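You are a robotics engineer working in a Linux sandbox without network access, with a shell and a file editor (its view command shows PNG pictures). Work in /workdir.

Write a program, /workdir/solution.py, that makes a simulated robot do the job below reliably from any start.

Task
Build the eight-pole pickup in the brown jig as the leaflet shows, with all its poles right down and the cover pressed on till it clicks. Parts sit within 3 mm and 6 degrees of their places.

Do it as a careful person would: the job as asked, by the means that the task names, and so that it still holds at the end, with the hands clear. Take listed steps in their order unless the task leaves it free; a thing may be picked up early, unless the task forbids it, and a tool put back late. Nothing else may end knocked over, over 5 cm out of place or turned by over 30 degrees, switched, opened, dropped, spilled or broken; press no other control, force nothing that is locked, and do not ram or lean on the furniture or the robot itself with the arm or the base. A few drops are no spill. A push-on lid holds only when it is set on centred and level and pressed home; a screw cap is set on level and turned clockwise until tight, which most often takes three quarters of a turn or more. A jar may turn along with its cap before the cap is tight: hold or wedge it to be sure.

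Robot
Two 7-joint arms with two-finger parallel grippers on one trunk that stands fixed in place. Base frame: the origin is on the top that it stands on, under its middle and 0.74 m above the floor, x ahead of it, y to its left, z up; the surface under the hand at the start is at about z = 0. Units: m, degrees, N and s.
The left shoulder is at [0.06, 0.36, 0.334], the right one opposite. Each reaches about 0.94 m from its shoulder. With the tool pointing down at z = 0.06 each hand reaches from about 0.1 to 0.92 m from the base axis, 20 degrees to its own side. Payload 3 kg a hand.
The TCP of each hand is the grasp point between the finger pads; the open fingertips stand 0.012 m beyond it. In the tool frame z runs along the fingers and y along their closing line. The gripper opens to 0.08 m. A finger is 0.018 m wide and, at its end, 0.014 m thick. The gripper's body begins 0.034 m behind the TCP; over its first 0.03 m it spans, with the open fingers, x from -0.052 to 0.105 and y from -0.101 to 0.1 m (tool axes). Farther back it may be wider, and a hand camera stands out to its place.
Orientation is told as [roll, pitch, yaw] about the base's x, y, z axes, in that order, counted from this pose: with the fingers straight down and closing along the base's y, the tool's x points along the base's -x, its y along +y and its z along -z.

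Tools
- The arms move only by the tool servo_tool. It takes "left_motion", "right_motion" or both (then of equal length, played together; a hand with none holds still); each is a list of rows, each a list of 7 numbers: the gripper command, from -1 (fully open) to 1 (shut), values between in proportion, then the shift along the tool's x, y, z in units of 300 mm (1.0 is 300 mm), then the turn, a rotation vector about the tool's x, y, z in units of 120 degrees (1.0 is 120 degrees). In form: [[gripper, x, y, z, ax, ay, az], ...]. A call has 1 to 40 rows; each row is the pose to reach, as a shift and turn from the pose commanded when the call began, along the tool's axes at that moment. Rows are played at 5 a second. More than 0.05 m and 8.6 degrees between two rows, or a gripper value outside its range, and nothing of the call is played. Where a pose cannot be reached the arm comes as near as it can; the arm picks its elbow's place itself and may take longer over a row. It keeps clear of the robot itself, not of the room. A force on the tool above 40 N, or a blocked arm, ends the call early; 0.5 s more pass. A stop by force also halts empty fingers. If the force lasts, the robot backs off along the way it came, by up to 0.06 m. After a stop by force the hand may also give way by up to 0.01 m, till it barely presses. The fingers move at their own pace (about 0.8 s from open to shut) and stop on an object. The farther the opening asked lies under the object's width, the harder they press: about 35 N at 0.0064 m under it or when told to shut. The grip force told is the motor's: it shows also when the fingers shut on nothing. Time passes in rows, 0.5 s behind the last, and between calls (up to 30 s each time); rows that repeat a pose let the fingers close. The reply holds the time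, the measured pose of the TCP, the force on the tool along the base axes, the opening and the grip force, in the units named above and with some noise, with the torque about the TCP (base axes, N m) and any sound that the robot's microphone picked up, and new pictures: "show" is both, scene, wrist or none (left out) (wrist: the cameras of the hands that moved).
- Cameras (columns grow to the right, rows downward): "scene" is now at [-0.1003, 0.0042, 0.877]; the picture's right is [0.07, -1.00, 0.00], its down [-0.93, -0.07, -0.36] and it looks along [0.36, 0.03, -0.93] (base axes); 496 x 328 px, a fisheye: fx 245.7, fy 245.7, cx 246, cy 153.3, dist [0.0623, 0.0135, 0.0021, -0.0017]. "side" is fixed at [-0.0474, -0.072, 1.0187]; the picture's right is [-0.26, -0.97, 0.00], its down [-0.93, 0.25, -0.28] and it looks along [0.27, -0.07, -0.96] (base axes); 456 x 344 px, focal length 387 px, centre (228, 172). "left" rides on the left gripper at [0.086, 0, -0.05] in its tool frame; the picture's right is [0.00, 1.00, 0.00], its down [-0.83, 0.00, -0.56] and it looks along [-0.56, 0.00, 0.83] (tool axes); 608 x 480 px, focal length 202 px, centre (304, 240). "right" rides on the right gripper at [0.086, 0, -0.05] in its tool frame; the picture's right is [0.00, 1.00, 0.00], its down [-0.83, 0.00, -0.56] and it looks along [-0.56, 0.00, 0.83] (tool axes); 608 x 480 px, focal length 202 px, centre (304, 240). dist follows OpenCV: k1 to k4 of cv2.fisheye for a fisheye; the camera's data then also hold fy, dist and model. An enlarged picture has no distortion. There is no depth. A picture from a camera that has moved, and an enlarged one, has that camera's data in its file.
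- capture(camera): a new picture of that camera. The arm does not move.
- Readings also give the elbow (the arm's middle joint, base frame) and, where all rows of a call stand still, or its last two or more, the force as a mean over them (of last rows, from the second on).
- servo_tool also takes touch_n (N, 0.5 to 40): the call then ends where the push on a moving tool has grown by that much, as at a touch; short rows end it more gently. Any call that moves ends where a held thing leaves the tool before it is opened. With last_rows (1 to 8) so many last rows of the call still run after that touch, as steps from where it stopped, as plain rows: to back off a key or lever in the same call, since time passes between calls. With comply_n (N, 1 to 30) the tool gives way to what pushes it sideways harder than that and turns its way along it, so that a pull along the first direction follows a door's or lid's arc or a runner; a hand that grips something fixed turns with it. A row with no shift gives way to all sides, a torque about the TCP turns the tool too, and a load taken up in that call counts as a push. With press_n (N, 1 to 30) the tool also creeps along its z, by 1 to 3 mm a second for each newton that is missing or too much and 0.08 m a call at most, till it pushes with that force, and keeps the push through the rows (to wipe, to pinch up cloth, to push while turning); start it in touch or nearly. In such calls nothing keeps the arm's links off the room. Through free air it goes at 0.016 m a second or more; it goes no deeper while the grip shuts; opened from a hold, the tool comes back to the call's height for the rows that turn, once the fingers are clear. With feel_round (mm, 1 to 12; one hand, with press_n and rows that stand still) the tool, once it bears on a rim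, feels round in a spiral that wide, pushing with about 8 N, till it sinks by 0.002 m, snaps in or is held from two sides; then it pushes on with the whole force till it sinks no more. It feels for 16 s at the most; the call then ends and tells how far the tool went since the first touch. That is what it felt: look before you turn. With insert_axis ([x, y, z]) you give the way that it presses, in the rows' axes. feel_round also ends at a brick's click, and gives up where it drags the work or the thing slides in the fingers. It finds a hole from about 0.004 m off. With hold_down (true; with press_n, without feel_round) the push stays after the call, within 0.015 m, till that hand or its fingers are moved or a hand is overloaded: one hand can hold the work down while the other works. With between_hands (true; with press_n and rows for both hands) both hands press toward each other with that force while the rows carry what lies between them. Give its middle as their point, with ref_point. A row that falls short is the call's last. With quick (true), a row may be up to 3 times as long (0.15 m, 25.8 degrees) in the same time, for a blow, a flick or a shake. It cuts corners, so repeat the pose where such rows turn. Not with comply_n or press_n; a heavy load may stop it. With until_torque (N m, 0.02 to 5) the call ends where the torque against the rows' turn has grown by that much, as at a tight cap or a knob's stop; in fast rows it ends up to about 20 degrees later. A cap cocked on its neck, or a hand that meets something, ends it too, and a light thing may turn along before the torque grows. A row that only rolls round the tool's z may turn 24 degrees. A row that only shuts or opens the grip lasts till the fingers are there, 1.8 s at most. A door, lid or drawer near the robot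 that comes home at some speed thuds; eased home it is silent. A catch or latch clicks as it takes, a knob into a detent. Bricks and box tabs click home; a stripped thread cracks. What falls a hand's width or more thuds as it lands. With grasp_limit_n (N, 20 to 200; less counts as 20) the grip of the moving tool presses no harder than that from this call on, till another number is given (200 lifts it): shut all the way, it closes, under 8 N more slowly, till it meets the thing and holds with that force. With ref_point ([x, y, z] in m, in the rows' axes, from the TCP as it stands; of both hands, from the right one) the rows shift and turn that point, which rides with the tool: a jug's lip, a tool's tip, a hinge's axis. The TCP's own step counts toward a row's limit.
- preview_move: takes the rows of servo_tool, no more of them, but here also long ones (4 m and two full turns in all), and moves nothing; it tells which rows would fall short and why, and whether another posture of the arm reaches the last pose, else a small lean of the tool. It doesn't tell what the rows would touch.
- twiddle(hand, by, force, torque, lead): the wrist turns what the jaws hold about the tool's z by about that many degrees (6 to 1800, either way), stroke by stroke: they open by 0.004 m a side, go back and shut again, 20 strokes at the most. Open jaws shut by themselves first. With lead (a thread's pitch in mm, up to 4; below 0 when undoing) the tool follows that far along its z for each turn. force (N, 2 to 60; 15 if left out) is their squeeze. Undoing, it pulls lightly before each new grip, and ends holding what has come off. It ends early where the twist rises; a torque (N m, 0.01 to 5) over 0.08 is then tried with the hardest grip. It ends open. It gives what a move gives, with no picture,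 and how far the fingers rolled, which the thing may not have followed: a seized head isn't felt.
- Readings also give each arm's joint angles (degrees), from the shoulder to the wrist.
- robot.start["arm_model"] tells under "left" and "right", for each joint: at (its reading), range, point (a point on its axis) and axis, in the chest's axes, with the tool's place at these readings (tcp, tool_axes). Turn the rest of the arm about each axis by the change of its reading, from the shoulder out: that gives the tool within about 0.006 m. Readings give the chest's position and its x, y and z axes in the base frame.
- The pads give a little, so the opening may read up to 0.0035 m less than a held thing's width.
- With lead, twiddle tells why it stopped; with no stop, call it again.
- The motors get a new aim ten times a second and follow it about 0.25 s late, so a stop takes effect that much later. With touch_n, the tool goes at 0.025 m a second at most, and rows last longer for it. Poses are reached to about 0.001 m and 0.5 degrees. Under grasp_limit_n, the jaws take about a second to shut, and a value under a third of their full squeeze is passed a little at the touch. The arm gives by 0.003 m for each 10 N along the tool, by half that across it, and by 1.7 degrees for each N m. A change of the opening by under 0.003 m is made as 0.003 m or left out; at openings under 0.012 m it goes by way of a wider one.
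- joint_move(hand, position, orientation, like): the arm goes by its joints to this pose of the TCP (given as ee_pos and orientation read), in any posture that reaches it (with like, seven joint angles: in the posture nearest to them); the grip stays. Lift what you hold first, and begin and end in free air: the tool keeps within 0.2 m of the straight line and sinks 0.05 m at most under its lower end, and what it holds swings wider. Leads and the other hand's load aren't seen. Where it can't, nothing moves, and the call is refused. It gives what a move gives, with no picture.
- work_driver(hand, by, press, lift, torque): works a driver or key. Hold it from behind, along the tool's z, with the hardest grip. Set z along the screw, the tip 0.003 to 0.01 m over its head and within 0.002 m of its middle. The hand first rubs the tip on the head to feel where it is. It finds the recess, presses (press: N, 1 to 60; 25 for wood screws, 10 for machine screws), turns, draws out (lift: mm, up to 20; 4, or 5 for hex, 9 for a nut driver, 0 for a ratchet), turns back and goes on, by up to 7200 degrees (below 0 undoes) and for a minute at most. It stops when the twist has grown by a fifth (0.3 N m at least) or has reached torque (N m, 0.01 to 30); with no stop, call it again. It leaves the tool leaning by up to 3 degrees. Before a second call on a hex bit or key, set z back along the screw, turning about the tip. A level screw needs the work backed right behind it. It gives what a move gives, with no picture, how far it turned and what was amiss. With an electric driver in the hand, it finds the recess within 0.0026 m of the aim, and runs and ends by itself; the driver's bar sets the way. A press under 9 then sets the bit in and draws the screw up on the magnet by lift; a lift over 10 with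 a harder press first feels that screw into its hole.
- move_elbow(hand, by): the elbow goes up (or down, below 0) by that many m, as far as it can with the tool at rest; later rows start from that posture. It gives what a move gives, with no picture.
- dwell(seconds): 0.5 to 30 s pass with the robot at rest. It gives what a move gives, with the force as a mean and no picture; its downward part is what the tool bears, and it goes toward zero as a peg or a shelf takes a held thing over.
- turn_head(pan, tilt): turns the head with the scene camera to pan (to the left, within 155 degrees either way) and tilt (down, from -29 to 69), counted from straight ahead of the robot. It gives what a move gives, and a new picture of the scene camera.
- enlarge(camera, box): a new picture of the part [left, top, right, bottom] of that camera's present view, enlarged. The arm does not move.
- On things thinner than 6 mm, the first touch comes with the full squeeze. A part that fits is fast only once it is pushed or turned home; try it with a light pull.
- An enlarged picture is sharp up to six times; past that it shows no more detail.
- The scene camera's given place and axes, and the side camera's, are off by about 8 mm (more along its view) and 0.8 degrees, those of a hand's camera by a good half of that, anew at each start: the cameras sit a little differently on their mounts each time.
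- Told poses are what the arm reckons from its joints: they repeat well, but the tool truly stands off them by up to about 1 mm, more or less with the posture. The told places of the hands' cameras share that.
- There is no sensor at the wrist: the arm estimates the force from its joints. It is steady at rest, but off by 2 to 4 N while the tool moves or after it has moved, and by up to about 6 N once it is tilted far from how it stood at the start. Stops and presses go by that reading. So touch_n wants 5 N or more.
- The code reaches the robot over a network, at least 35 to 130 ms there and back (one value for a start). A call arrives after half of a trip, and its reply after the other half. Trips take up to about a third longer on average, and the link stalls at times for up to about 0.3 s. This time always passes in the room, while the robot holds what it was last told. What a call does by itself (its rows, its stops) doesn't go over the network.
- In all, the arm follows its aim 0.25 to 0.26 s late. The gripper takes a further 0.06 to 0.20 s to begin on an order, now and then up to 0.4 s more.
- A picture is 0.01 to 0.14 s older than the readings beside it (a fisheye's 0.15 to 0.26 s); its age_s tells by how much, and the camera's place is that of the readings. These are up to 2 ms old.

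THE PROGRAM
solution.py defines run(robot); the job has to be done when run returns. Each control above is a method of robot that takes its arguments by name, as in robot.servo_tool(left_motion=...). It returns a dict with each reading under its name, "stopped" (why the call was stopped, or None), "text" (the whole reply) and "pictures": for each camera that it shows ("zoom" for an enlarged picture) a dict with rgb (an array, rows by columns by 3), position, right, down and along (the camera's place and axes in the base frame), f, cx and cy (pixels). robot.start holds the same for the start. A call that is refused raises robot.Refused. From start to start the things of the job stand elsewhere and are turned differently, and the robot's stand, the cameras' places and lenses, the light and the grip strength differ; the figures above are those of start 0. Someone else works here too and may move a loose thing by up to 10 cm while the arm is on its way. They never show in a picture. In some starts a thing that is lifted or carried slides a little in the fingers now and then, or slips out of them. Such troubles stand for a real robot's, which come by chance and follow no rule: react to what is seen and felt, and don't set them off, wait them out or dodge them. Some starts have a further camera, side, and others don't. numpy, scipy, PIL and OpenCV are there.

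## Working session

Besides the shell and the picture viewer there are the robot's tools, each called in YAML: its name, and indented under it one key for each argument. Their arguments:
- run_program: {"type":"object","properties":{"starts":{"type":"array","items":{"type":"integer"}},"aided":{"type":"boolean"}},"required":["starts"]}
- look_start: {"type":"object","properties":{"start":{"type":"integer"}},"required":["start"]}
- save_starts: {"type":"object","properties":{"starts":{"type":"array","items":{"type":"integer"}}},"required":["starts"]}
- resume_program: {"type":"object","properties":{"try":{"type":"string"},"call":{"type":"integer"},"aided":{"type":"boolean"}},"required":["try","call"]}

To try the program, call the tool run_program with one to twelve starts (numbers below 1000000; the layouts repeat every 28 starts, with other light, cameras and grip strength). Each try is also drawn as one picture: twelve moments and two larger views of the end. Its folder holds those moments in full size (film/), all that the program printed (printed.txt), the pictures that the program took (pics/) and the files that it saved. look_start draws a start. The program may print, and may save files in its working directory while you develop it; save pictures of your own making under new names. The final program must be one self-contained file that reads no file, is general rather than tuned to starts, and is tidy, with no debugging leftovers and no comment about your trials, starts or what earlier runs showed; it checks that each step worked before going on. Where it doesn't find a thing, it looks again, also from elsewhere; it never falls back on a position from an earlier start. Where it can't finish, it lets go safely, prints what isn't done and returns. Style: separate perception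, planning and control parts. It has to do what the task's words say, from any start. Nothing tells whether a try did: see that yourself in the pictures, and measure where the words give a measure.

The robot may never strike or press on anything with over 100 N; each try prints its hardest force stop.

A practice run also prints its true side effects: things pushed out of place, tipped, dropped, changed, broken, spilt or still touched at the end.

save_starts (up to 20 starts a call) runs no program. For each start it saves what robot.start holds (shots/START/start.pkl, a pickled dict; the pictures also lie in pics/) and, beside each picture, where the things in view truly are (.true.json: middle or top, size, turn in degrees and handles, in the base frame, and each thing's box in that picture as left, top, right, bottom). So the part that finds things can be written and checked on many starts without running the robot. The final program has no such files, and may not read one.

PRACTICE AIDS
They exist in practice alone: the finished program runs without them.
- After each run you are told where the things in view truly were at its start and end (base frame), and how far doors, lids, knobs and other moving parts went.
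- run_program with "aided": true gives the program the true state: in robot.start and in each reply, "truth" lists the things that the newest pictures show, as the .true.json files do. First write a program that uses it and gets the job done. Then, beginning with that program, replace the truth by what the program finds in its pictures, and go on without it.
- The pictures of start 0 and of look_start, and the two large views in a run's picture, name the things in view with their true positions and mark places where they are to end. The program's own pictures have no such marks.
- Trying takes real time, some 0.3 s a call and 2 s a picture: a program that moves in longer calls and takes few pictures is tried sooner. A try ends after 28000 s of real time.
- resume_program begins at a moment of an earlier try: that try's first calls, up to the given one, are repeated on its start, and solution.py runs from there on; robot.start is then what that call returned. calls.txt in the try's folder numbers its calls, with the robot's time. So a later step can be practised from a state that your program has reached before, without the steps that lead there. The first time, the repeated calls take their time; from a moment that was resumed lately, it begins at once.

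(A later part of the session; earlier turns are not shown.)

run_program:
  starts: [174,175,176,177,178,179,180,181,182,183,184,185]

```text
start 174: the program ran to its end; ended at 410 s after 338 calls; force stops 0; side effects: none; picture: runs/034_start174/film.png
truly, at the start (base frame, m): brass baseplate middle [0.159, -0.086, 0.009], turned -174.0 degrees; flat ceramic magnet middle [0.17, -0.178, 0.003], turned -62.0 degrees; wound copper coil middle [0.274, -0.325, 0.006], turned -19.0 degrees; wound copper coil middle [0.449, -0.083, 0.006], turned -109.0 degrees; steel pole piece middle [0.39, -0.348, 0.012], turned 167.0 degrees; steel pole piece middle [0.36, -0.015, 0.012], turned 117.0 degrees; steel pole piece middle [0.458, -0.359, 0.012], turned -32.0 degrees; steel pole piece middle [0.375, -0.169, 0.012], turned 34.0 degrees; steel pole piece middle [0.367, -0.3, 0.012], turned 96.0 degrees; cream pickup cover middle [0.353, -0.075, 0.008], turned -4.0 degrees; pickup leaflet middle [0.593, -0.162, 0.133], turned -90.0 degrees; hardware leaflet middle [0.614, 0.38, 0.133], turned -90.0 degrees; boxed pickup middle [0.225, -0.46, 0.018], turned 0.0 degrees; teal guitar body middle [0.346, 0.221, 0.035], turned -90.0 degrees; boxed tuner set middle [0.3, -0.575, 0.017], turned -90.0 degrees
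truly, at the end (base frame, m): brass baseplate middle [0.325, -0.196, 0.023], turned 90.0 degrees; flat ceramic magnet middle [0.325, -0.196, 0.019], turned -90.0 degrees; wound copper coil middle [0.313, -0.196, 0.028], turned -91.0 degrees; wound copper coil middle [0.337, -0.196, 0.028], turned 90.0 degrees; steel pole piece middle [0.313, -0.225, 0.028], turned 145.0 degrees; steel pole piece middle [0.337, -0.224, 0.028], turned 145.0 degrees; steel pole piece middle [0.337, -0.167, 0.028], turned 102.0 degrees; steel pole piece middle [0.337, -0.205, 0.028], turned -61.0 degrees; steel pole piece middle [0.337, -0.186, 0.028], turned 69.0 degrees; steel pole piece middle [0.314, -0.167, 0.028], turned 21.0 degrees; steel pole piece middle [0.313, -0.205, 0.028], turned 96.0 degrees; steel pole piece middle [0.313, -0.186, 0.028], turned 68.0 degrees; cream pickup cover middle [0.325, -0.196, 0.029], turned -91.0 degrees; pickup leaflet middle [0.593, -0.162, 0.133], turned -90.0 degrees; brown shipping carton back top flap middle [0.204, -0.78, 0.011], turned to 0.0 degrees (shut 90.0, open 0.0); boxed bridge middle [0.3, -0.82, 0.014], turned -90.0 degrees
truly, parts that move: brown shipping carton left top flap turns from 90 (shut) to 0 (open) degrees: 0 at the start, 0 to 0 on the way, 0 at the end; brown shipping carton front top flap turns from 90 (shut) to 0 (open) degrees: 0 at the start, 0 to 0 on the way, 0 at the end; brown shipping carton back top flap turns from 90 (shut) to 0 (open) degrees: 0 at the start, 0 to 0 on the way, 0 at the end; brown shipping carton left wall turns from 90 (shut) to 0 (open) degrees: 2 at the start, 2 to 2 on the way, 2 at the end; brown shipping carton left bottom flap turns from 90 (shut) to 0 (open) degrees: 0 at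 the start, 0 to 0 on the way, 0 at the end
The pickup is built.

start 175: the program ran to its end; ended at 384 s after 339 calls; force stops 0; side effects: none; picture: runs/034_start175/film.png
truly, at the start (base frame, m): brass baseplate middle [0.242, -0.317, 0.009], turned 42.0 degrees; flat ceramic magnet middle [0.154, -0.155, 0.003], turned -85.0 degrees; wound copper coil middle [0.21, -0.167, 0.006], turned -94.0 degrees; wound copper coil middle [0.442, -0.13, 0.006], turned -73.0 degrees; steel pole piece middle [0.358, -0.272, 0.012], turned -64.0 degrees; steel pole piece middle [0.373, -0.355, 0.012], turned 17.0 degrees; steel pole piece middle [0.372, -0.307, 0.012], turned 47.0 degrees; steel pole piece middle [0.463, -0.351, 0.012], turned -39.0 degrees; steel pole piece middle [0.454, -0.017, 0.012], turned 127.0 degrees; steel pole piece middle [0.267, -0.136, 0.012], turned -46.0 degrees; steel pole piece middle [0.375, -0.409, 0.012], turned 103.0 degrees; steel pole piece middle [0.266, -0.177, 0.012], turned -118.0 degrees; cream pickup cover middle [0.253, -0.055, 0.008], turned -15.0 degrees; pickup leaflet middle [0.594, -0.146, 0.133], turned -88.0 degrees; boxed tuner set middle [0.3, -0.575, 0.017], turned -90.0 degrees; carton leaflet middle [0.504, -0.72, 0.133], turned -90.0 degrees
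truly, at the end (base frame, m): brass baseplate middle [0.326, -0.196, 0.023], turned 90.0 degrees; flat ceramic magnet middle [0.326, -0.195, 0.019], turned -90.0 degrees; wound copper coil middle [0.314, -0.196, 0.028], turned -90.0 degrees; wound copper coil middle [0.337, -0.196, 0.028], turned -90.0 degrees; steel pole piece middle [0.314, -0.205, 0.028], turned -61.0 degrees; steel pole piece middle [0.338, -0.168, 0.028], turned 16.0 degrees; steel pole piece middle [0.314, -0.224, 0.028], turned 47.0 degrees; steel pole piece middle [0.338, -0.187, 0.028], turned -69.0 degrees; steel pole piece middle [0.338, -0.225, 0.028], turned 112.0 degrees; steel pole piece middle [0.315, -0.186, 0.028], turned -46.0 degrees; steel pole piece middle [0.338, -0.206, 0.028], turned 104.0 degrees; steel pole piece middle [0.314, -0.168, 0.028], turned -120.0 degrees; cream pickup cover middle [0.326, -0.196, 0.029], turned -90.0 degrees; pickup leaflet middle [0.594, -0.146, 0.133], turned -88.0 degrees; brown shipping carton back top flap middle [0.204, -0.78, 0.011], turned to 0.0 degrees (shut 90.0, open 0.0); boxed bridge middle [0.3, -0.82, 0.014], turned -90.0 degrees
truly, parts that move: brown shipping carton back top flap turns from 90 (shut) to 0 (open) degrees: 0 at the start, 0 to 0 on the way, 0 at the end; brown shipping carton left top flap turns from 90 (shut) to 0 (open) degrees: 0 at the start, 0 to 0 on the way, 0 at the end
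Setback: the pole has to be taken in another way.
The pickup is built.

start 176: the program ran to its end; ended at 370 s after 327 calls; force stops 0; side effects: none; picture: runs/034_start176/film.png
truly, at the start (base frame, m): brass baseplate middle [0.111, -0.163, 0.009], turned 62.0 degrees; flat ceramic magnet middle [0.142, -0.267, 0.003], turned 73.0 degrees; wound copper coil middle [0.216, -0.273, 0.006], turned -136.0 degrees; wound copper coil middle [0.326, -0.366, 0.006], turned -150.0 degrees; steel pole piece middle [0.445, -0.029, 0.012], turned 164.0 degrees; steel pole piece middle [0.419, -0.096, 0.012], turned -2.0 degrees; steel pole piece middle [0.284, -0.273, 0.012], turned -159.0 degrees; steel pole piece middle [0.401, -0.152, 0.012], turned -73.0 degrees; steel pole piece middle [0.269, -0.199, 0.012], turned 39.0 degrees; steel pole piece middle [0.408, -0.125, 0.012], turned -96.0 degrees; cream pickup cover middle [0.336, -0.061, 0.008], turned -4.0 degrees; pickup leaflet middle [0.581, -0.196, 0.133], turned -89.0 degrees; boxed tuner set middle [0.3, -0.575, 0.017], turned -90.0 degrees; carton leaflet middle [0.504, -0.72, 0.133], turned -90.0 degrees; boxed knob set middle [0.3, -0.7, 0.015], turned -90.0 degrees; boxed pickup middle [0.225, -0.46, 0.018], turned 0.0 degrees
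truly, at the end (base frame, m): brass baseplate middle [0.324, -0.196, 0.023], turned 90.0 degrees; flat ceramic magnet middle [0.324, -0.195, 0.019], turned 89.0 degrees; wound copper coil middle [0.313, -0.196, 0.028], turned -90.0 degrees; wound copper coil middle [0.336, -0.196, 0.028], turned -90.0 degrees; steel pole piece middle [0.335, -0.206, 0.028], turned 134.0 degrees; steel pole piece middle [0.335, -0.225, 0.028], turned -13.0 degrees; steel pole piece middle [0.335, -0.168, 0.028], turned -16.0 degrees; steel pole piece middle [0.313, -0.206, 0.028], turned -160.0 degrees; steel pole piece middle [0.312, -0.187, 0.028], turned -88.0 degrees; steel pole piece middle [0.313, -0.167, 0.028], turned 38.0 degrees; steel pole piece middle [0.336, -0.187, 0.028], turned -136.0 degrees; steel pole piece middle [0.313, -0.225, 0.028], turned -112.0 degrees; cream pickup cover middle [0.324, -0.196, 0.029], turned -90.0 degrees; pickup leaflet middle [0.581, -0.196, 0.133], turned -89.0 degrees; brown shipping carton back top flap middle [0.204, -0.78, 0.011], turned to 0.0 degrees (shut 90.0, open 0.0); boxed bridge middle [0.3, -0.82, 0.014], turned -90.0 degrees
truly, parts that move: brown shipping carton left top flap turns from 90 (shut) to 0 (open) degrees: 0 at the start, 0 to 0 on the way, 0 at the end; brown shipping carton back top flap turns from 90 (shut) to 0 (open) degrees: 0 at the start, 0 to 0 on the way, 0 at the end; brown shipping carton left wall turns from 90 (shut) to 0 (open) degrees: 2 at the start, 2 to 2 on the way, 2 at the end
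The pickup is built.

start 177: the program ran to its end; ended at 412 s after 334 calls; force stops 0; side effects: none; picture: runs/034_start177/film.png
truly, at the start (base frame, m): brass baseplate middle [0.104, -0.187, 0.009], turned -92.0 degrees; flat ceramic magnet middle [0.334, -0.35, 0.003], turned 33.0 degrees; wound copper coil middle [0.231, -0.359, 0.006], turned -59.0 degrees; wound copper coil middle [0.45, -0.106, 0.006], turned -82.0 degrees; steel pole piece middle [0.332, -0.278, 0.012], turned -24.0 degrees; steel pole piece middle [0.385, -0.211, 0.012], turned -128.0 degrees; steel pole piece middle [0.386, -0.159, 0.012], turned 89.0 degrees; cream pickup cover middle [0.364, -0.074, 0.008], turned 42.0 degrees; pickup leaflet middle [0.592, -0.242, 0.133], turned -91.0 degrees; carton leaflet middle [0.504, -0.72, 0.133], turned -90.0 degrees; boxed tuner set middle [0.3, -0.575, 0.017], turned -90.0 degrees; boxed pickup middle [0.225, -0.46, 0.018], turned 0.0 degrees; boxed knob set middle [0.3, -0.7, 0.015], turned -90.0 degrees; brown shipping carton left top flap middle [0.2, -0.6, 0.008], turned to 0.0 degrees (shut 90.0, open 0.0); brown shipping carton front top flap middle [0.204, -0.63, 0.002], turned to 0.0 degrees (shut 90.0, open 0.0); teal guitar body middle [0.346, 0.221, 0.035], turned -90.0 degrees
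truly, at the end (base frame, m): brass baseplate middle [0.324, -0.195, 0.023], turned -90.0 degrees; flat ceramic magnet middle [0.325, -0.195, 0.019], turned 90.0 degrees; wound copper coil middle [0.313, -0.195, 0.028], turned -90.0 degrees; wound copper coil middle [0.336, -0.195, 0.028], turned -90.0 degrees; steel pole piece middle [0.313, -0.224, 0.028], turned -24.0 degrees; steel pole piece middle [0.313, -0.185, 0.028], turned 149.0 degrees; steel pole piece middle [0.313, -0.167, 0.028], turned -128.0 degrees; steel pole piece middle [0.337, -0.204, 0.028], turned 14.0 degrees; steel pole piece middle [0.337, -0.185, 0.028], turned 55.0 degrees; steel pole piece middle [0.313, -0.205, 0.028], turned 89.0 degrees; steel pole piece middle [0.337, -0.166, 0.028], turned -8.0 degrees; steel pole piece middle [0.337, -0.223, 0.028], turned 60.0 degrees; cream pickup cover middle [0.324, -0.195, 0.029], turned 91.0 degrees; pickup leaflet middle [0.592, -0.242, 0.133], turned -91.0 degrees; brown shipping carton back top flap middle [0.204, -0.78, 0.011], turned to 0.0 degrees (shut 90.0, open 0.0); boxed bridge middle [0.3, -0.82, 0.014], turned -90.0 degrees
truly, parts that move: brown shipping carton left top flap turns from 90 (shut) to 0 (open) degrees: 0 at the start, 0 to 0 on the way, 0 at the end; brown shipping carton front top flap turns from 90 (shut) to 0 (open) degrees: 0 at the start, 0 to 0 on the way, 0 at the end; brown shipping carton left wall turns from 90 (shut) to 0 (open) degrees: 2 at the start, 2 to 2 on the way, 2 at the end; brown shipping carton back top flap turns from 90 (shut) to 0 (open) degrees: 0 at the start, 0 to 0 on the way, 0 at the end; brown shipping carton left bottom flap turns from 90 (shut) to 0 (open) degrees: 0 at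 the start, 0 to 0 on the way, 0 at the end
The pickup is built.

start 178: the program ran to its end; ended at 466 s after 411 calls; force stops 0; side effects: none; picture: runs/034_start178/film.png
truly, at the start (base frame, m): brass baseplate middle [0.19, -0.087, 0.009], turned 85.0 degrees; flat ceramic magnet middle [0.253, -0.306, 0.003], turned -5.0 degrees; wound copper coil middle [0.187, -0.239, 0.006], turned -148.0 degrees; wound copper coil middle [0.431, -0.106, 0.006], turned -87.0 degrees; steel pole piece middle [0.37, -0.175, 0.012], turned -10.0 degrees; steel pole piece middle [0.376, -0.413, 0.012], turned -69.0 degrees; steel pole piece middle [0.208, -0.353, 0.012], turned -169.0 degrees; steel pole piece middle [0.262, -0.41, 0.012], turned 33.0 degrees; steel pole piece middle [0.261, -0.364, 0.012], turned 5.0 degrees; cream pickup cover middle [0.352, -0.067, 0.008], turned -1.0 degrees; boxed tuner set middle [0.3, -0.575, 0.017], turned -90.0 degrees; pickup leaflet middle [0.587, -0.134, 0.133], turned -90.0 degrees; carton leaflet middle [0.504, -0.72, 0.133], turned -90.0 degrees; boxed knob set middle [0.3, -0.7, 0.015], turned -90.0 degrees; boxed pickup middle [0.225, -0.46, 0.018], turned 0.0 degrees; brown shipping carton left top flap middle [0.2, -0.6, 0.008], turned to 0.0 degrees (shut 90.0, open 0.0)
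truly, at the end (base frame, m): brass baseplate middle [0.325, -0.196, 0.023], turned 90.0 degrees; flat ceramic magnet middle [0.325, -0.196, 0.019], turned 90.0 degrees; wound copper coil middle [0.314, -0.196, 0.028], turned -90.0 degrees; wound copper coil middle [0.337, -0.196, 0.028], turned -91.0 degrees; steel pole piece middle [0.314, -0.167, 0.028], turned -24.0 degrees; steel pole piece middle [0.338, -0.187, 0.028], turned -69.0 degrees; steel pole piece middle [0.337, -0.168, 0.028], turned -53.0 degrees; steel pole piece middle [0.314, -0.186, 0.028], turned -78.0 degrees; steel pole piece middle [0.337, -0.225, 0.028], turned 175.0 degrees; steel pole piece middle [0.337, -0.206, 0.028], turned 44.0 degrees; steel pole piece middle [0.314, -0.206, 0.028], turned -45.0 degrees; steel pole piece middle [0.314, -0.225, 0.028], turned 6.0 degrees; cream pickup cover middle [0.325, -0.196, 0.029], turned 90.0 degrees; pickup leaflet middle [0.587, -0.134, 0.133], turned -90.0 degrees; brown shipping carton back top flap middle [0.204, -0.78, 0.011], turned to 0.0 degrees (shut 90.0, open 0.0); boxed bridge middle [0.3, -0.82, 0.014], turned -90.0 degrees
truly, parts that move: brown shipping carton left top flap turns from 90 (shut) to 0 (open) degrees: 0 at the start, 0 to 0 on the way, 0 at the end; brown shipping carton front top flap turns from 90 (shut) to 0 (open) degrees: 0 at the start, 0 to 0 on the way, 0 at the end; brown shipping carton left wall turns from 90 (shut) to 0 (open) degrees: 2 at the start, 2 to 2 on the way, 2 at the end; brown shipping carton back top flap turns from 90 (shut) to 0 (open) degrees: 0 at the start, 0 to 0 on the way, 0 at the end; brown shipping carton back wall turns from 90 (shut) to 0 (open) degrees: 178 at the start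, 178 to 178 on the way, 178 at the end; brown shipping carton left bottom flap turns from 90 (shut) to 0 (open) degrees: 0 at the start, 0 to 0 on the way, 0 at the end
Setback: the coil is not where it was.
The pickup is built.

start 179: the program ran to its end; ended at 395 s after 332 calls; force stops 0; side effects: none; picture: runs/034_start179/film.png
truly, at the start (base frame, m): brass baseplate middle [0.164, -0.102, 0.009], turned -21.0 degrees; flat ceramic magnet middle [0.333, -0.304, 0.003], turned -69.0 degrees; wound copper coil middle [0.241, -0.288, 0.006], turned -137.0 degrees; wound copper coil middle [0.453, -0.065, 0.006], turned -111.0 degrees; steel pole piece middle [0.4, -0.4, 0.012], turned -118.0 degrees; steel pole piece middle [0.382, -0.223, 0.012], turned -86.0 degrees; steel pole piece middle [0.242, -0.363, 0.012], turned 18.0 degrees; steel pole piece middle [0.234, -0.215, 0.012], turned -25.0 degrees; steel pole piece middle [0.289, -0.118, 0.012], turned 82.0 degrees; steel pole piece middle [0.38, -0.252, 0.012], turned -23.0 degrees; cream pickup cover middle [0.283, -0.055, 0.008], turned -8.0 degrees; boxed tuner set middle [0.3, -0.575, 0.017], turned -90.0 degrees; pickup leaflet middle [0.596, -0.16, 0.133], turned -90.0 degrees; boxed pickup middle [0.225, -0.46, 0.018], turned 0.0 degrees; carton leaflet middle [0.504, -0.72, 0.133], turned -90.0 degrees; brown shipping carton left top flap middle [0.2, -0.6, 0.008], turned to 0.0 degrees (shut 90.0, open 0.0)
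truly, at the end (base frame, m): brass baseplate middle [0.325, -0.196, 0.023], turned -90.0 degrees; flat ceramic magnet middle [0.325, -0.196, 0.019], turned -90.0 degrees; wound copper coil middle [0.312, -0.196, 0.028], turned -90.0 degrees; wound copper coil middle [0.336, -0.196, 0.028], turned -90.0 degrees; steel pole piece middle [0.336, -0.225, 0.028], turned -119.0 degrees; steel pole piece middle [0.312, -0.167, 0.028], turned -84.0 degrees; steel pole piece middle [0.337, -0.205, 0.028], turned 47.0 degrees; steel pole piece middle [0.337, -0.167, 0.028], turned 29.0 degrees; steel pole piece middle [0.337, -0.186, 0.028], turned -88.0 degrees; steel pole piece middle [0.312, -0.206, 0.028], turned -24.0 degrees; steel pole piece middle [0.312, -0.187, 0.028], turned 81.0 degrees; steel pole piece middle [0.312, -0.225, 0.028], turned -22.0 degrees; cream pickup cover middle [0.325, -0.196, 0.029], turned 90.0 degrees; pickup leaflet middle [0.596, -0.16, 0.133], turned -90.0 degrees; brown shipping carton back top flap middle [0.204, -0.78, 0.011], turned to 0.0 degrees (shut 90.0, open 0.0); boxed bridge middle [0.3, -0.82, 0.014], turned -90.0 degrees
truly, parts that move: brown shipping carton left top flap turns from 90 (shut) to 0 (open) degrees: 0 at the start, 0 to 0 on the way, 0 at the end; brown shipping carton back top flap turns from 90 (shut) to 0 (open) degrees: 0 at the start, 0 to 0 on the way, 0 at the end
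The pickup is built.

start 180: the program ran to its end; ended at 1622 s after 1705 calls; force stops 0; side effects: none; picture: runs/034_start180/film.png
truly, at the start (base frame, m): brass baseplate middle [0.241, -0.094, 0.009], turned 109.0 degrees; flat ceramic magnet middle [0.233, -0.301, 0.003], turned 96.0 degrees; wound copper coil middle [0.114, -0.045, 0.006], turned 107.0 degrees; wound copper coil middle [0.457, -0.078, 0.006], turned -88.0 degrees; steel pole piece middle [0.337, -0.271, 0.012], turned -78.0 degrees; steel pole piece middle [0.308, -0.318, 0.012], turned 97.0 degrees; steel pole piece middle [0.355, -0.393, 0.012], turned -107.0 degrees; steel pole piece middle [0.418, -0.382, 0.012], turned 101.0 degrees; steel pole piece middle [0.44, -0.146, 0.012], turned 4.0 degrees; steel pole piece middle [0.307, -0.366, 0.012], turned 116.0 degrees; cream pickup cover middle [0.384, -0.078, 0.008], turned 86.0 degrees; pickup leaflet middle [0.594, -0.119, 0.133], turned -88.0 degrees; carton leaflet middle [0.504, -0.72, 0.133], turned -90.0 degrees; boxed tuner set middle [0.3, -0.575, 0.017], turned -90.0 degrees; boxed pickup middle [0.225, -0.46, 0.018], turned 0.0 degrees; boxed knob set middle [0.3, -0.7, 0.015], turned -90.0 degrees
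truly, at the end (base frame, m): brass baseplate middle [0.325, -0.196, 0.023], turned 90.0 degrees; flat ceramic magnet middle [0.325, -0.196, 0.019], turned 90.0 degrees; wound copper coil middle [0.063, 0.04, 0.006], turned 112.0 degrees; wound copper coil middle [0.314, -0.196, 0.028], turned 90.0 degrees; steel pole piece middle [0.337, -0.271, 0.012], turned -78.0 degrees; steel pole piece middle [0.308, -0.318, 0.012], turned 97.0 degrees; steel pole piece middle [0.355, -0.393, 0.012], turned -107.0 degrees; steel pole piece middle [0.142, -0.164, 0.012], turned 135.0 degrees; steel pole piece middle [0.418, -0.382, 0.012], turned 101.0 degrees; steel pole piece middle [0.301, -0.075, 0.012], turned -8.0 degrees; steel pole piece middle [0.307, -0.366, 0.012], turned 116.0 degrees; steel pole piece middle [0.216, -0.169, 0.012], turned -20.0 degrees; cream pickup cover middle [0.384, -0.078, 0.008], turned 86.0 degrees; brown shipping carton back top flap middle [0.204, -0.78, 0.011], turned to 0.0 degrees (shut 90.0, open 0.0); boxed bridge middle [0.3, -0.82, 0.014], turned -90.0 degrees; boxed knob set middle [0.3, -0.7, 0.015], turned -90.0 degrees
truly, parts that move: brown shipping carton front top flap turns from 90 (shut) to 0 (open) degrees: 0 at the start, 0 to 0 on the way, 0 at the end; brown shipping carton left top flap turns from 90 (shut) to 0 (open) degrees: 0 at the start, 0 to 0 on the way, 0 at the end; brown shipping carton back top flap turns from 90 (shut) to 0 (open) degrees: 0 at the start, 0 to 0 on the way, 0 at the end; brown shipping carton back wall turns from 90 (shut) to 0 (open) degrees: 178 at the start, 178 to 178 on the way, 178 at the end
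Setback: the coil is not where it was.
Setback: no coil is found where it can be taken.
Setback: no coil is found where it can be taken.
Setback: no coil is found where it can be taken.
Setback: no coil is found where it can be taken.
Setback: no coil is found where it can be taken.
Setback: no coil is found where it can be taken.
Setback: no coil is found where it can be taken.
Setback: no coil is found where it can be taken.
Setback: no coil is found where it can be taken.
Setback: no coil is found where it can be taken.
Setback: no coil is found where it can be taken.
Setback: no coil is found where it can be taken.
Setback: no coil is found where it can be taken.
Setback: no coil is found where it can be taken.
Setback: no coil is found where it can be taken.
Setback: no coil is found where it can be taken.
Setback: no coil is found where it can be taken.
Setback: no coil is found where it can be taken.
Setback: no coil is found where it can be taken.
Setback: no coil is found where it can be taken.
Setback: no coil is found where it can be taken.
Setback: no coil is found where it can be taken.
Setback: no coil is found where it can be taken.
Setback: no coil is found where it can be taken.
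Setback: no coil is found where it can be taken.
Setback: no coil is found where it can be taken.
Setback: no coil is found where it can be taken.
Setback: no coil is found where it can be taken.
Setback: no coil is found where it can be taken.
Not put in: coil, pole, pole, pole, pole, pole, pole, pole, pole, cover

start 181: the program ran to its end; ended at 394 s after 334 calls; force stops 0; side effects: none; picture: runs/034_start181/film.png
truly, at the start (base frame, m): brass baseplate middle [0.148, -0.087, 0.009], turned 75.0 degrees; flat ceramic magnet middle [0.358, -0.394, 0.003], turned -147.0 degrees; wound copper coil middle [0.255, -0.395, 0.006], turned -16.0 degrees; wound copper coil middle [0.132, -0.226, 0.006], turned 88.0 degrees; steel pole piece middle [0.365, -0.273, 0.012], turned 15.0 degrees; steel pole piece middle [0.431, -0.081, 0.012], turned -48.0 degrees; cream pickup cover middle [0.351, -0.067, 0.008], turned 130.0 degrees; pickup leaflet middle [0.571, -0.204, 0.133], turned -92.0 degrees; carton leaflet middle [0.504, -0.72, 0.133], turned -90.0 degrees; boxed tuner set middle [0.3, -0.575, 0.017], turned -90.0 degrees; boxed knob set middle [0.3, -0.7, 0.015], turned -90.0 degrees; boxed pickup middle [0.225, -0.46, 0.018], turned 0.0 degrees; brown shipping carton left top flap middle [0.2, -0.6, 0.008], turned to 0.0 degrees (shut 90.0, open 0.0); teal guitar body middle [0.346, 0.221, 0.035], turned -90.0 degrees; boxed bridge middle [0.3, -0.82, 0.014], turned -90.0 degrees
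truly, at the end (base frame, m): brass baseplate middle [0.326, -0.196, 0.023], turned 90.0 degrees; flat ceramic magnet middle [0.326, -0.196, 0.019], turned -90.0 degrees; wound copper coil middle [0.338, -0.196, 0.028], turned 90.0 degrees; wound copper coil middle [0.314, -0.196, 0.028], turned 89.0 degrees; steel pole piece middle [0.313, -0.225, 0.028], turned 24.0 degrees; steel pole piece middle [0.338, -0.224, 0.028], turned -12.0 degrees; steel pole piece middle [0.314, -0.206, 0.028], turned 131.0 degrees; steel pole piece middle [0.338, -0.205, 0.028], turned -15.0 degrees; steel pole piece middle [0.314, -0.168, 0.028], turned 15.0 degrees; steel pole piece middle [0.314, -0.187, 0.028], turned -169.0 degrees; steel pole piece middle [0.338, -0.186, 0.028], turned -62.0 degrees; steel pole piece middle [0.338, -0.167, 0.028], turned 6.0 degrees; cream pickup cover middle [0.326, -0.196, 0.029], turned 89.0 degrees; pickup leaflet middle [0.571, -0.204, 0.133], turned -92.0 degrees; brown shipping carton back top flap middle [0.204, -0.78, 0.011], turned to 0.0 degrees (shut 90.0, open 0.0); boxed bridge middle [0.3, -0.82, 0.014], turned -90.0 degrees
truly, parts that move: brown shipping carton left top flap turns from 90 (shut) to 0 (open) degrees: 0 at the start, 0 to 0 on the way, 0 at the end; brown shipping carton back top flap turns from 90 (shut) to 0 (open) degrees: 0 at the start, 0 to 0 on the way, 0 at the end; brown shipping carton left wall turns from 90 (shut) to 0 (open) degrees: 2 at the start, 2 to 2 on the way, 2 at the end
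The pickup is built.

start 182: the program ran to its end; ended at 628 s after 459 calls; force stops 1, the hardest at 40 N; side effects: none; picture: runs/034_start182/film.png
truly, at the start (base frame, m): brass baseplate middle [0.197, -0.298, 0.009], turned -82.0 degrees; flat ceramic magnet middle [0.254, -0.545, 0.003], turned 149.0 degrees; wound copper coil middle [0.33, -0.481, 0.006], turned -2.0 degrees; wound copper coil middle [0.425, -0.308, 0.006], turned 108.0 degrees; steel pole piece middle [0.276, -0.426, 0.012], turned -178.0 degrees; steel pole piece middle [0.344, -0.318, 0.012], turned 38.0 degrees; steel pole piece middle [0.257, -0.254, 0.012], turned -145.0 degrees; steel pole piece middle [0.133, -0.497, 0.012], turned -62.0 degrees; steel pole piece middle [0.21, -0.472, 0.012], turned -119.0 degrees; steel pole piece middle [0.24, -0.477, 0.012], turned 81.0 degrees; steel pole piece middle [0.34, -0.55, 0.012], turned -73.0 degrees; steel pole piece middle [0.278, -0.33, 0.012], turned 57.0 degrees; cream pickup cover middle [0.335, -0.265, 0.008], turned 0.0 degrees; brown shipping carton left bottom flap middle [0.03, -0.8, 0.008], turned to 0.0 degrees (shut 90.0, open 0.0); brown shipping carton left wall middle [0.115, -0.8, 0.008], turned to 2.0 degrees (shut 90.0, open 0.0); brown shipping carton front bottom flap middle [0.026, -0.83, 0.002], turned to 0.0 degrees (shut 90.0, open 0.0)
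truly, at the end (base frame, m): brass baseplate middle [0.326, -0.396, 0.023], turned -90.0 degrees; flat ceramic magnet middle [0.325, -0.396, 0.019], turned 90.0 degrees; wound copper coil middle [0.338, -0.396, 0.028], turned -90.0 degrees; wound copper coil middle [0.314, -0.395, 0.028], turned 90.0 degrees; steel pole piece middle [0.339, -0.425, 0.028], turned -163.0 degrees; steel pole piece middle [0.338, -0.387, 0.028], turned 38.0 degrees; steel pole piece middle [0.339, -0.406, 0.028], turned -144.0 degrees; steel pole piece middle [0.314, -0.367, 0.028], turned -3.0 degrees; steel pole piece middle [0.314, -0.385, 0.028], turned -103.0 degrees; steel pole piece middle [0.314, -0.404, 0.028], turned 81.0 degrees; steel pole piece middle [0.314, -0.424, 0.028], turned -58.0 degrees; steel pole piece middle [0.339, -0.367, 0.028], turned 57.0 degrees; cream pickup cover middle [0.326, -0.396, 0.029], turned -90.0 degrees; teal guitar body middle [0.346, 0.021, 0.035], turned -90.0 degrees; boxed tuner set middle [0.3, -0.775, 0.017], turned -90.0 degrees; brown shipping carton left top flap middle [0.2, -0.8, 0.008], turned to 0.0 degrees (shut 90.0, open 0.0)
truly, parts that move: brown shipping carton left bottom flap turns from 90 (shut) to 0 (open) degrees: 0 at the start, 0 to 0 on the way, 0 at the end; brown shipping carton left wall turns from 90 (shut) to 0 (open) degrees: 2 at the start, 2 to 2 on the way, 2 at the end; brown shipping carton front bottom flap turns from 90 (shut) to 0 (open) degrees: 0 at the start, 0 to 0 on the way, 0 at the end; brown shipping carton left top flap turns from 90 (shut) to 0 (open) degrees: 0 at the start, 0 to 0 on the way, 0 at the end; brown shipping carton front top flap turns from 90 (shut) to 0 (open) degrees: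 0 at the start, 0 to 0 on the way, 0 at the end
Setback: the right arm finds no way to [ 231. -364.   18.].
The pickup is built.

start 183: the program ran to its end; ended at 418 s after 363 calls; force stops 0; side effects: none; picture: runs/034_start183/film.png
truly, at the start (base frame, m): brass baseplate middle [0.162, -0.25, 0.009], turned 114.0 degrees; flat ceramic magnet middle [0.088, -0.124, 0.003], turned 21.0 degrees; wound copper coil middle [0.3, -0.319, 0.006], turned -55.0 degrees; wound copper coil middle [0.452, -0.079, 0.006], turned -102.0 degrees; steel pole piece middle [0.372, -0.221, 0.012], turned 147.0 degrees; steel pole piece middle [0.432, -0.171, 0.012], turned 52.0 degrees; steel pole piece middle [0.41, -0.133, 0.012], turned 164.0 degrees; cream pickup cover middle [0.266, -0.036, 0.008], turned -3.0 degrees; pickup leaflet middle [0.587, -0.126, 0.133], turned -91.0 degrees; carton leaflet middle [0.504, -0.72, 0.133], turned -90.0 degrees; boxed tuner set middle [0.3, -0.575, 0.017], turned -90.0 degrees; boxed pickup middle [0.225, -0.46, 0.018], turned 0.0 degrees; boxed knob set middle [0.3, -0.7, 0.015], turned -90.0 degrees; brown shipping carton left top flap middle [0.2, -0.6, 0.008], turned to 0.0 degrees (shut 90.0, open 0.0); brown shipping carton front top flap middle [0.204, -0.63, 0.002], turned to 0.0 degrees (shut 90.0, open 0.0); boxed bridge middle [0.3, -0.82, 0.014], turned -90.0 degrees
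truly, at the end (base frame, m): brass baseplate middle [0.325, -0.196, 0.023], turned 90.0 degrees; flat ceramic magnet middle [0.325, -0.196, 0.019], turned -90.0 degrees; wound copper coil middle [0.313, -0.196, 0.028], turned -90.0 degrees; wound copper coil middle [0.338, -0.196, 0.028], turned -90.0 degrees; steel pole piece middle [0.313, -0.224, 0.028], turned -61.0 degrees; steel pole piece middle [0.313, -0.167, 0.028], turned 148.0 degrees; steel pole piece middle [0.337, -0.225, 0.028], turned -43.0 degrees; steel pole piece middle [0.338, -0.168, 0.028], turned 37.0 degrees; steel pole piece middle [0.314, -0.186, 0.028], turned 11.0 degrees; steel pole piece middle [0.338, -0.187, 0.028], turned 149.0 degrees; steel pole piece middle [0.338, -0.206, 0.028], turned 109.0 degrees; steel pole piece middle [0.313, -0.205, 0.028], turned 106.0 degrees; cream pickup cover middle [0.325, -0.196, 0.029], turned -90.0 degrees; pickup leaflet middle [0.587, -0.126, 0.133], turned -91.0 degrees; brown shipping carton back top flap middle [0.204, -0.78, 0.011], turned to 0.0 degrees (shut 90.0, open 0.0); boxed bridge middle [0.3, -0.82, 0.014], turned -90.0 degrees
truly, parts that move: brown shipping carton left top flap turns from 90 (shut) to 0 (open) degrees: 0 at the start, 0 to 0 on the way, 0 at the end; brown shipping carton front top flap turns from 90 (shut) to 0 (open) degrees: 0 at the start, 0 to 0 on the way, 0 at the end; brown shipping carton left wall turns from 90 (shut) to 0 (open) degrees: 2 at the start, 2 to 2 on the way, 2 at the end; brown shipping carton back top flap turns from 90 (shut) to 0 (open) degrees: 0 at the start, 0 to 0 on the way, 0 at the end
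The pickup is built.

start 184: the program ran to its end; ended at 376 s after 316 calls; force stops 0; side effects: none; picture: runs/034_start184/film.png
truly, at the start (base frame, m): brass baseplate middle [0.204, -0.053, 0.009], turned 32.0 degrees; flat ceramic magnet middle [0.3, -0.396, 0.003], turned -21.0 degrees; wound copper coil middle [0.096, -0.21, 0.006], turned 22.0 degrees; wound copper coil middle [0.375, -0.407, 0.006], turned 106.0 degrees; steel pole piece middle [0.387, -0.298, 0.012], turned -49.0 degrees; steel pole piece middle [0.461, -0.083, 0.012], turned 167.0 degrees; steel pole piece middle [0.374, -0.195, 0.012], turned -25.0 degrees; steel pole piece middle [0.302, -0.304, 0.012], turned -140.0 degrees; steel pole piece middle [0.25, -0.258, 0.012], turned -12.0 degrees; steel pole piece middle [0.219, -0.182, 0.012], turned 118.0 degrees; steel pole piece middle [0.374, -0.131, 0.012], turned -163.0 degrees; cream pickup cover middle [0.331, -0.06, 0.008], turned -21.0 degrees; pickup leaflet middle [0.582, -0.166, 0.133], turned -90.0 degrees; boxed tuner set middle [0.3, -0.575, 0.017], turned -90.0 degrees; boxed pickup middle [0.225, -0.46, 0.018], turned 0.0 degrees; carton leaflet middle [0.504, -0.72, 0.133], turned -90.0 degrees
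truly, at the end (base frame, m): brass baseplate middle [0.325, -0.196, 0.023], turned 90.0 degrees; flat ceramic magnet middle [0.325, -0.196, 0.019], turned 90.0 degrees; wound copper coil middle [0.337, -0.196, 0.028], turned -91.0 degrees; wound copper coil middle [0.313, -0.196, 0.028], turned -90.0 degrees; steel pole piece middle [0.337, -0.186, 0.028], turned -52.0 degrees; steel pole piece middle [0.336, -0.224, 0.028], turned 138.0 degrees; steel pole piece middle [0.314, -0.168, 0.028], turned -26.0 degrees; steel pole piece middle [0.338, -0.167, 0.028], turned -137.0 degrees; steel pole piece middle [0.313, -0.225, 0.028], turned -9.0 degrees; steel pole piece middle [0.314, -0.206, 0.028], turned 118.0 degrees; steel pole piece middle [0.313, -0.187, 0.028], turned -163.0 degrees; steel pole piece middle [0.337, -0.206, 0.028], turned -120.0 degrees; cream pickup cover middle [0.325, -0.196, 0.029], turned -91.0 degrees; pickup leaflet middle [0.582, -0.166, 0.133], turned -90.0 degrees; brown shipping carton back top flap middle [0.204, -0.78, 0.011], turned to 0.0 degrees (shut 90.0, open 0.0); boxed bridge middle [0.3, -0.82, 0.014], turned -90.0 degrees
truly, parts that move: brown shipping carton left top flap turns from 90 (shut) to 0 (open) degrees: 0 at the start, 0 to 0 on the way, 0 at the end; brown shipping carton back top flap turns from 90 (shut) to 0 (open) degrees: 0 at the start, 0 to 0 on the way, 0 at the end; brown shipping carton left wall turns from 90 (shut) to 0 (open) degrees: 2 at the start, 2 to 2 on the way, 2 at the end; brown shipping carton left bottom flap turns from 90 (shut) to 0 (open) degrees: 0 at the start, 0 to 0 on the way, 0 at the end
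Setback: the pole has to be taken in another way.
The pickup is built.

start 185: the program ran to its end; ended at 444 s after 377 calls; force stops 0; side effects: none; picture: runs/034_start185/film.png
truly, at the start (base frame, m): brass baseplate middle [0.237, -0.213, 0.009], turned 54.0 degrees; flat ceramic magnet middle [0.193, -0.381, 0.003], turned -49.0 degrees; wound copper coil middle [0.125, -0.156, 0.006], turned 109.0 degrees; wound copper coil middle [0.438, -0.143, 0.006], turned -124.0 degrees; steel pole piece middle [0.364, -0.296, 0.012], turned -16.0 degrees; steel pole piece middle [0.256, -0.291, 0.012], turned -104.0 degrees; steel pole piece middle [0.381, -0.141, 0.012], turned 31.0 degrees; steel pole piece middle [0.371, -0.214, 0.012], turned 123.0 degrees; steel pole piece middle [0.303, -0.369, 0.012], turned 164.0 degrees; steel pole piece middle [0.372, -0.25, 0.012], turned -27.0 degrees; steel pole piece middle [0.311, -0.301, 0.012], turned -129.0 degrees; cream pickup cover middle [0.294, -0.033, 0.008], turned 0.0 degrees; pickup leaflet middle [0.588, -0.145, 0.133], turned -91.0 degrees; boxed tuner set middle [0.3, -0.575, 0.017], turned -90.0 degrees; boxed pickup middle [0.225, -0.46, 0.018], turned 0.0 degrees; carton leaflet middle [0.504, -0.72, 0.133], turned -90.0 degrees
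truly, at the end (base frame, m): brass baseplate middle [0.325, -0.196, 0.023], turned 90.0 degrees; flat ceramic magnet middle [0.325, -0.196, 0.019], turned 90.0 degrees; wound copper coil middle [0.313, -0.196, 0.028], turned 90.0 degrees; wound copper coil middle [0.336, -0.196, 0.028], turned -90.0 degrees; steel pole piece middle [0.336, -0.167, 0.028], turned -16.0 degrees; steel pole piece middle [0.336, -0.205, 0.028], turned -89.0 degrees; steel pole piece middle [0.313, -0.186, 0.028], turned 31.0 degrees; steel pole piece middle [0.313, -0.167, 0.028], turned 121.0 degrees; steel pole piece middle [0.336, -0.225, 0.028], turned 164.0 degrees; steel pole piece middle [0.313, -0.205, 0.028], turned -30.0 degrees; steel pole piece middle [0.336, -0.187, 0.028], turned -82.0 degrees; steel pole piece middle [0.313, -0.224, 0.028], turned -129.0 degrees; cream pickup cover middle [0.325, -0.196, 0.029], turned 90.0 degrees; pickup leaflet middle [0.588, -0.145, 0.133], turned -91.0 degrees; brown shipping carton back top flap middle [0.204, -0.78, 0.011], turned to 0.0 degrees (shut 90.0, open 0.0); boxed bridge middle [0.3, -0.82, 0.014], turned -90.0 degrees
truly, parts that move: brown shipping carton left top flap turns from 90 (shut) to 0 (open) degrees: 0 at the start, 0 to 0 on the way, 0 at the end; brown shipping carton back top flap turns from 90 (shut) to 0 (open) degrees: 0 at the start, 0 to 0 on the way, 0 at the end
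The pickup is built.
```

```bash
cd /workdir; ls runs/034_start180 runs/034_start180/pics | head -20; ls runs/034_start180/pics | wc -l; cat t_pl2.py | head -60; sed -n 1,80p dev.py | cut -c1-200
```

```text
runs/034_start180:
calls.txt
film
film.png
pics
printed.txt
solution.py

runs/034_start180/pics:
000_left.json
000_left.png
000_right.json
000_right.png
000_scene.json
000_scene.png
000_side.json
000_side.png
008_zoom.json
008_zoom.png
011_zoom.json
2738
import pickle,sys,time
from lib import *
np.set_printoptions(suppress=True,precision=0,linewidth=200)
SH={s.name:s for s,_ in PARTS}
def bench(n):
    d=pickle.load(open(f'benches/{n}.pkl','rb')); b=Bench()
    b.jig=Thing(JIG,d['jig']); b.loose=[Thing(SH[n],p) for n,p in d['loose']]; b.built=[Thing(SH[n],p) for n,p in d['built']]
    for t in b.built:
        if t.shape is POLE: t.mate=min((c for c in b.built if c.shape is COIL),key=lambda c:abs(transform(inverse(c.pose),t.place)[1]))
        else: t.mate=b.jig if t.shape is BASEPLATE else b.built[0]
    b.fixtures=[Thing([s for s in (RACK,*BOXES) if (s.size==z).all()][0],p) for z,p in d['fixtures']]
    b.leaflets=[Thing(LEAFLET,p) for p in d['leaflets']]; b.guitar=[Solid(c) for c in d['guitar']]
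    return b
class FakeArm:
    def __init__(s,st,h): s.linkage=Linkage(st,h); s.pose=tool_pose(300,-100 if h=='left' else -500,330); s.joints=s.linkage.postures(s.pose)[0]
def planner(n):
    st=pickle.load(open(f'shots/{int(n.rstrip("abcdefg"))%28}/start.pkl','rb')); b=bench(n); A={h:FakeArm(st,h) for h in HANDS}; P=Planner(b,A)
    for h,a in A.items(): a.joints=P.reach[h].best(a.pose)[1]
    return b,P
def show(m):
    if not m: return 'NONE'
    s,e=station_of(m.start.tool),station_of(m.end.tool)
    return f"{m.hand[0].upper()}{m.cost:.0f} w{width_in(m.thing.shape,m.hold):.0f}+{m.start.opening-width_in(m.thing.shape,m.hold):.0f} p{s[4]:.0f}r{s[5]:.0f}>p{e[4]:.0f}{'L' if Thing(m.thing.shape,m.goal).lies else ''}"
if __name__=='__main__':
  for n in sys.argv[1:]:
    b,P=planner(n); out=[]
    for th in [t for t in b.loose if t.has_fallen and (t.shape is not POLE or n[-1]!='b')]:
        keep=b.loose; b.loose=[t for t in keep if t is th or not t.has_fallen]; t0=time.time(); m=P.set_aside(th); b.loose=keep
        out.append(f"{th.shape.name[:3]}{th.place.round().astype(int).tolist()}t{tilt_of(th.pose):.0f} {show(m)} {time.time()-t0:.0f}s")
    print(n,' | '.join(out),flush=True)


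# ---- development logging
import pickle, time, traceback, sys
np.set_printoptions(suppress=True,precision=2,linewidth=220)
LOG=[]; TXT=[]; CALLS=[0]
def say(*a): TXT.append(f'[{CALLS[0]}] '+' '.join(map(str,a)))
def desc(T): return f"({T[0,3]:.2f},{T[1,3]:.2f},{T[2,3]:.2f}) yaw {yaw_of(T):.2f} tilt {motion_of(inverse(flattened(T))@T)[3:5]}"
def wrap(obj,name,after):
    f=getattr(obj,name)
    def g(*a,**k):
        r=f(*a,**k); after(r,*a,**k); return r
    setattr(obj,name,g)
def _follow(r,a,path,stride=40,rest=1,**o):
    e=a.pose[:3,3]-path[-1][:3,3]; o.pop('insert_axis',0)
    ex={k:v for k,v in a.reply.items() if k not in ('stopped','text','clock','pictures','chest position','chest axes','head pan, tilt','truth') and not k.startswith(('left_','right_')) and 'joints all
    say(f"   {a.hand[0]} follow t={a.reply['clock']:.0f} {station_of(a.pose).round(1)} err {e} F {a.force.round(1)} w {a.opening:.1f} {o or ''} {'' if r else 'NO'} {(a.reply['stopped'] or '')[:110]} {
wrap(Arm,'follow',_follow)
wrap(Arm,'raise_elbow',lambda r,a: say('   elbow',a.joints.round()))
wrap(Arm,'jump',lambda r,a,like,g=None: say(f"   {a.hand[0]} jump t={a.reply['clock']:.0f} {station_of(a.pose).round()} {r} q {a.joints.round()} dq {np.abs(a.joints-like).max():.0f} w {a.opening:.1f} 
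wrap(Arm,'shortfall',lambda r,a,p: r and say('   SHORT',len(p),station_of(p[-1]).round(),r[:200]))
wrap(Arm,'calibrate',lambda r,a: say('cal',a.hand,r,motion_of(a.mount@inverse(CAMERA_MOUNT))))
wrap(Pilot,'travel',lambda r,p,a,g,post,*x,**k: say('   arrived q',a.joints.round(),'planned',post.round(),'clear',p.reach[a.hand].clearance(a.joints)[0].round()))
wrap(Planner,'next_move',lambda m,p,s: say('MOVE',s.name,m and (m.hand,m.thing.shape.name,'drag' if m.drags else 'seat' if m.seat else 'relay',round(float(m.cost),1),str(station_of(m.start.tool).round
def _survey(r,b,close,wide):
    say('SURVEY',r,r and desc(b.jig.pose),[(t.shape.name,*t.place.round().tolist(),round(t.support,2)) for t in b.loose+b.fixtures+b.leaflets])
    LOG.append(dict(tag='survey',call=CALLS[0],close=[pack(v) for v in close],wide=[pack(v) for v in wide],jig=r and b.jig.pose,built=[(t.shape.name,t.pose) for t in b.built],loose=[(t.shape.name,t.po
wrap(Bench,'read_survey',_survey)
def pack(v): return dict(png=cv2.imencode('.jpg',v.rgb,[1,97])[1],f=v.focal,c=v.centre,pose=v.pose,opening=v.opening,screens=[s.corners for s in v.screens])
_locate=locate
def locate(shape,guess,views,span,leeway=None,screens=()):
    f=_locate(shape,guess,views,span,leeway,screens); who=sys._getframe(1).f_code.co_name
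    if who in ('sighting','fit','seated_fit'):
        say(f'  {who} {shape.name} sup {f.support:.2f} n {f.count} moved {motion_of(inverse(guess)@f.pose)} f {views[0].focal:.0f}')
        LOG.append(dict(tag=who,call=CALLS[0],shape=shape.name,obj=None if shape in (JIG,BASEPLATE,MAGNET,COIL,POLE,COVER,RACK,*BOXES) else (shape.points,shape.tangents),guess=guess,views=[pack(v) for
    return f
wrap(Job,'sits',lambda r,j,a,s,t: say('SITS',t.shape.name,r,'rel',motion_of(inverse(s.pose)@t.pose)[:3]))
wrap(Job,'enter',lambda r,j,a,s,tool,lift: say('ENTER',s.name,r,'lift',lift,'off',a.pose[:3,3]-tool[:3,3]))
_print=print
def print(*a): say('!!',*a); _print(f'[{CALLS[0]}]',*a)
_run=run
MOST_SETBACKS=8
def run(robot):
    t0=time.time()
    for n in ('servo_tool','joint_move','capture','enlarge','preview_move','dwell','move_elbow'):
        wrap(robot,n,lambda r,*a,**k: (CALLS.__setitem__(0,CALLS[0]+1), r.get('heard') and say('HEARD',r['heard'])))
    try: _run(robot)
    except Exception: print(traceback.format_exc()[-900:])
    finally:
        _print('real',round(time.time()-t0),'calls',CALLS[0]); open('trace.txt','w').write('\n'.join(TXT)+'\n'); pickle.dump(LOG,open('log.pkl','wb'))
_ch=Arm.check_hold
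def _check(a):
    if a.opening<a.held_width-3: say('   SLIP',a.hand,station_of(a.pose).round(),'w',round(a.opening,1),'of',round(a.held_width,1),(a.reply['stopped'] or '')[:70])
    _ch(a)
Arm.check_hold=_check
```

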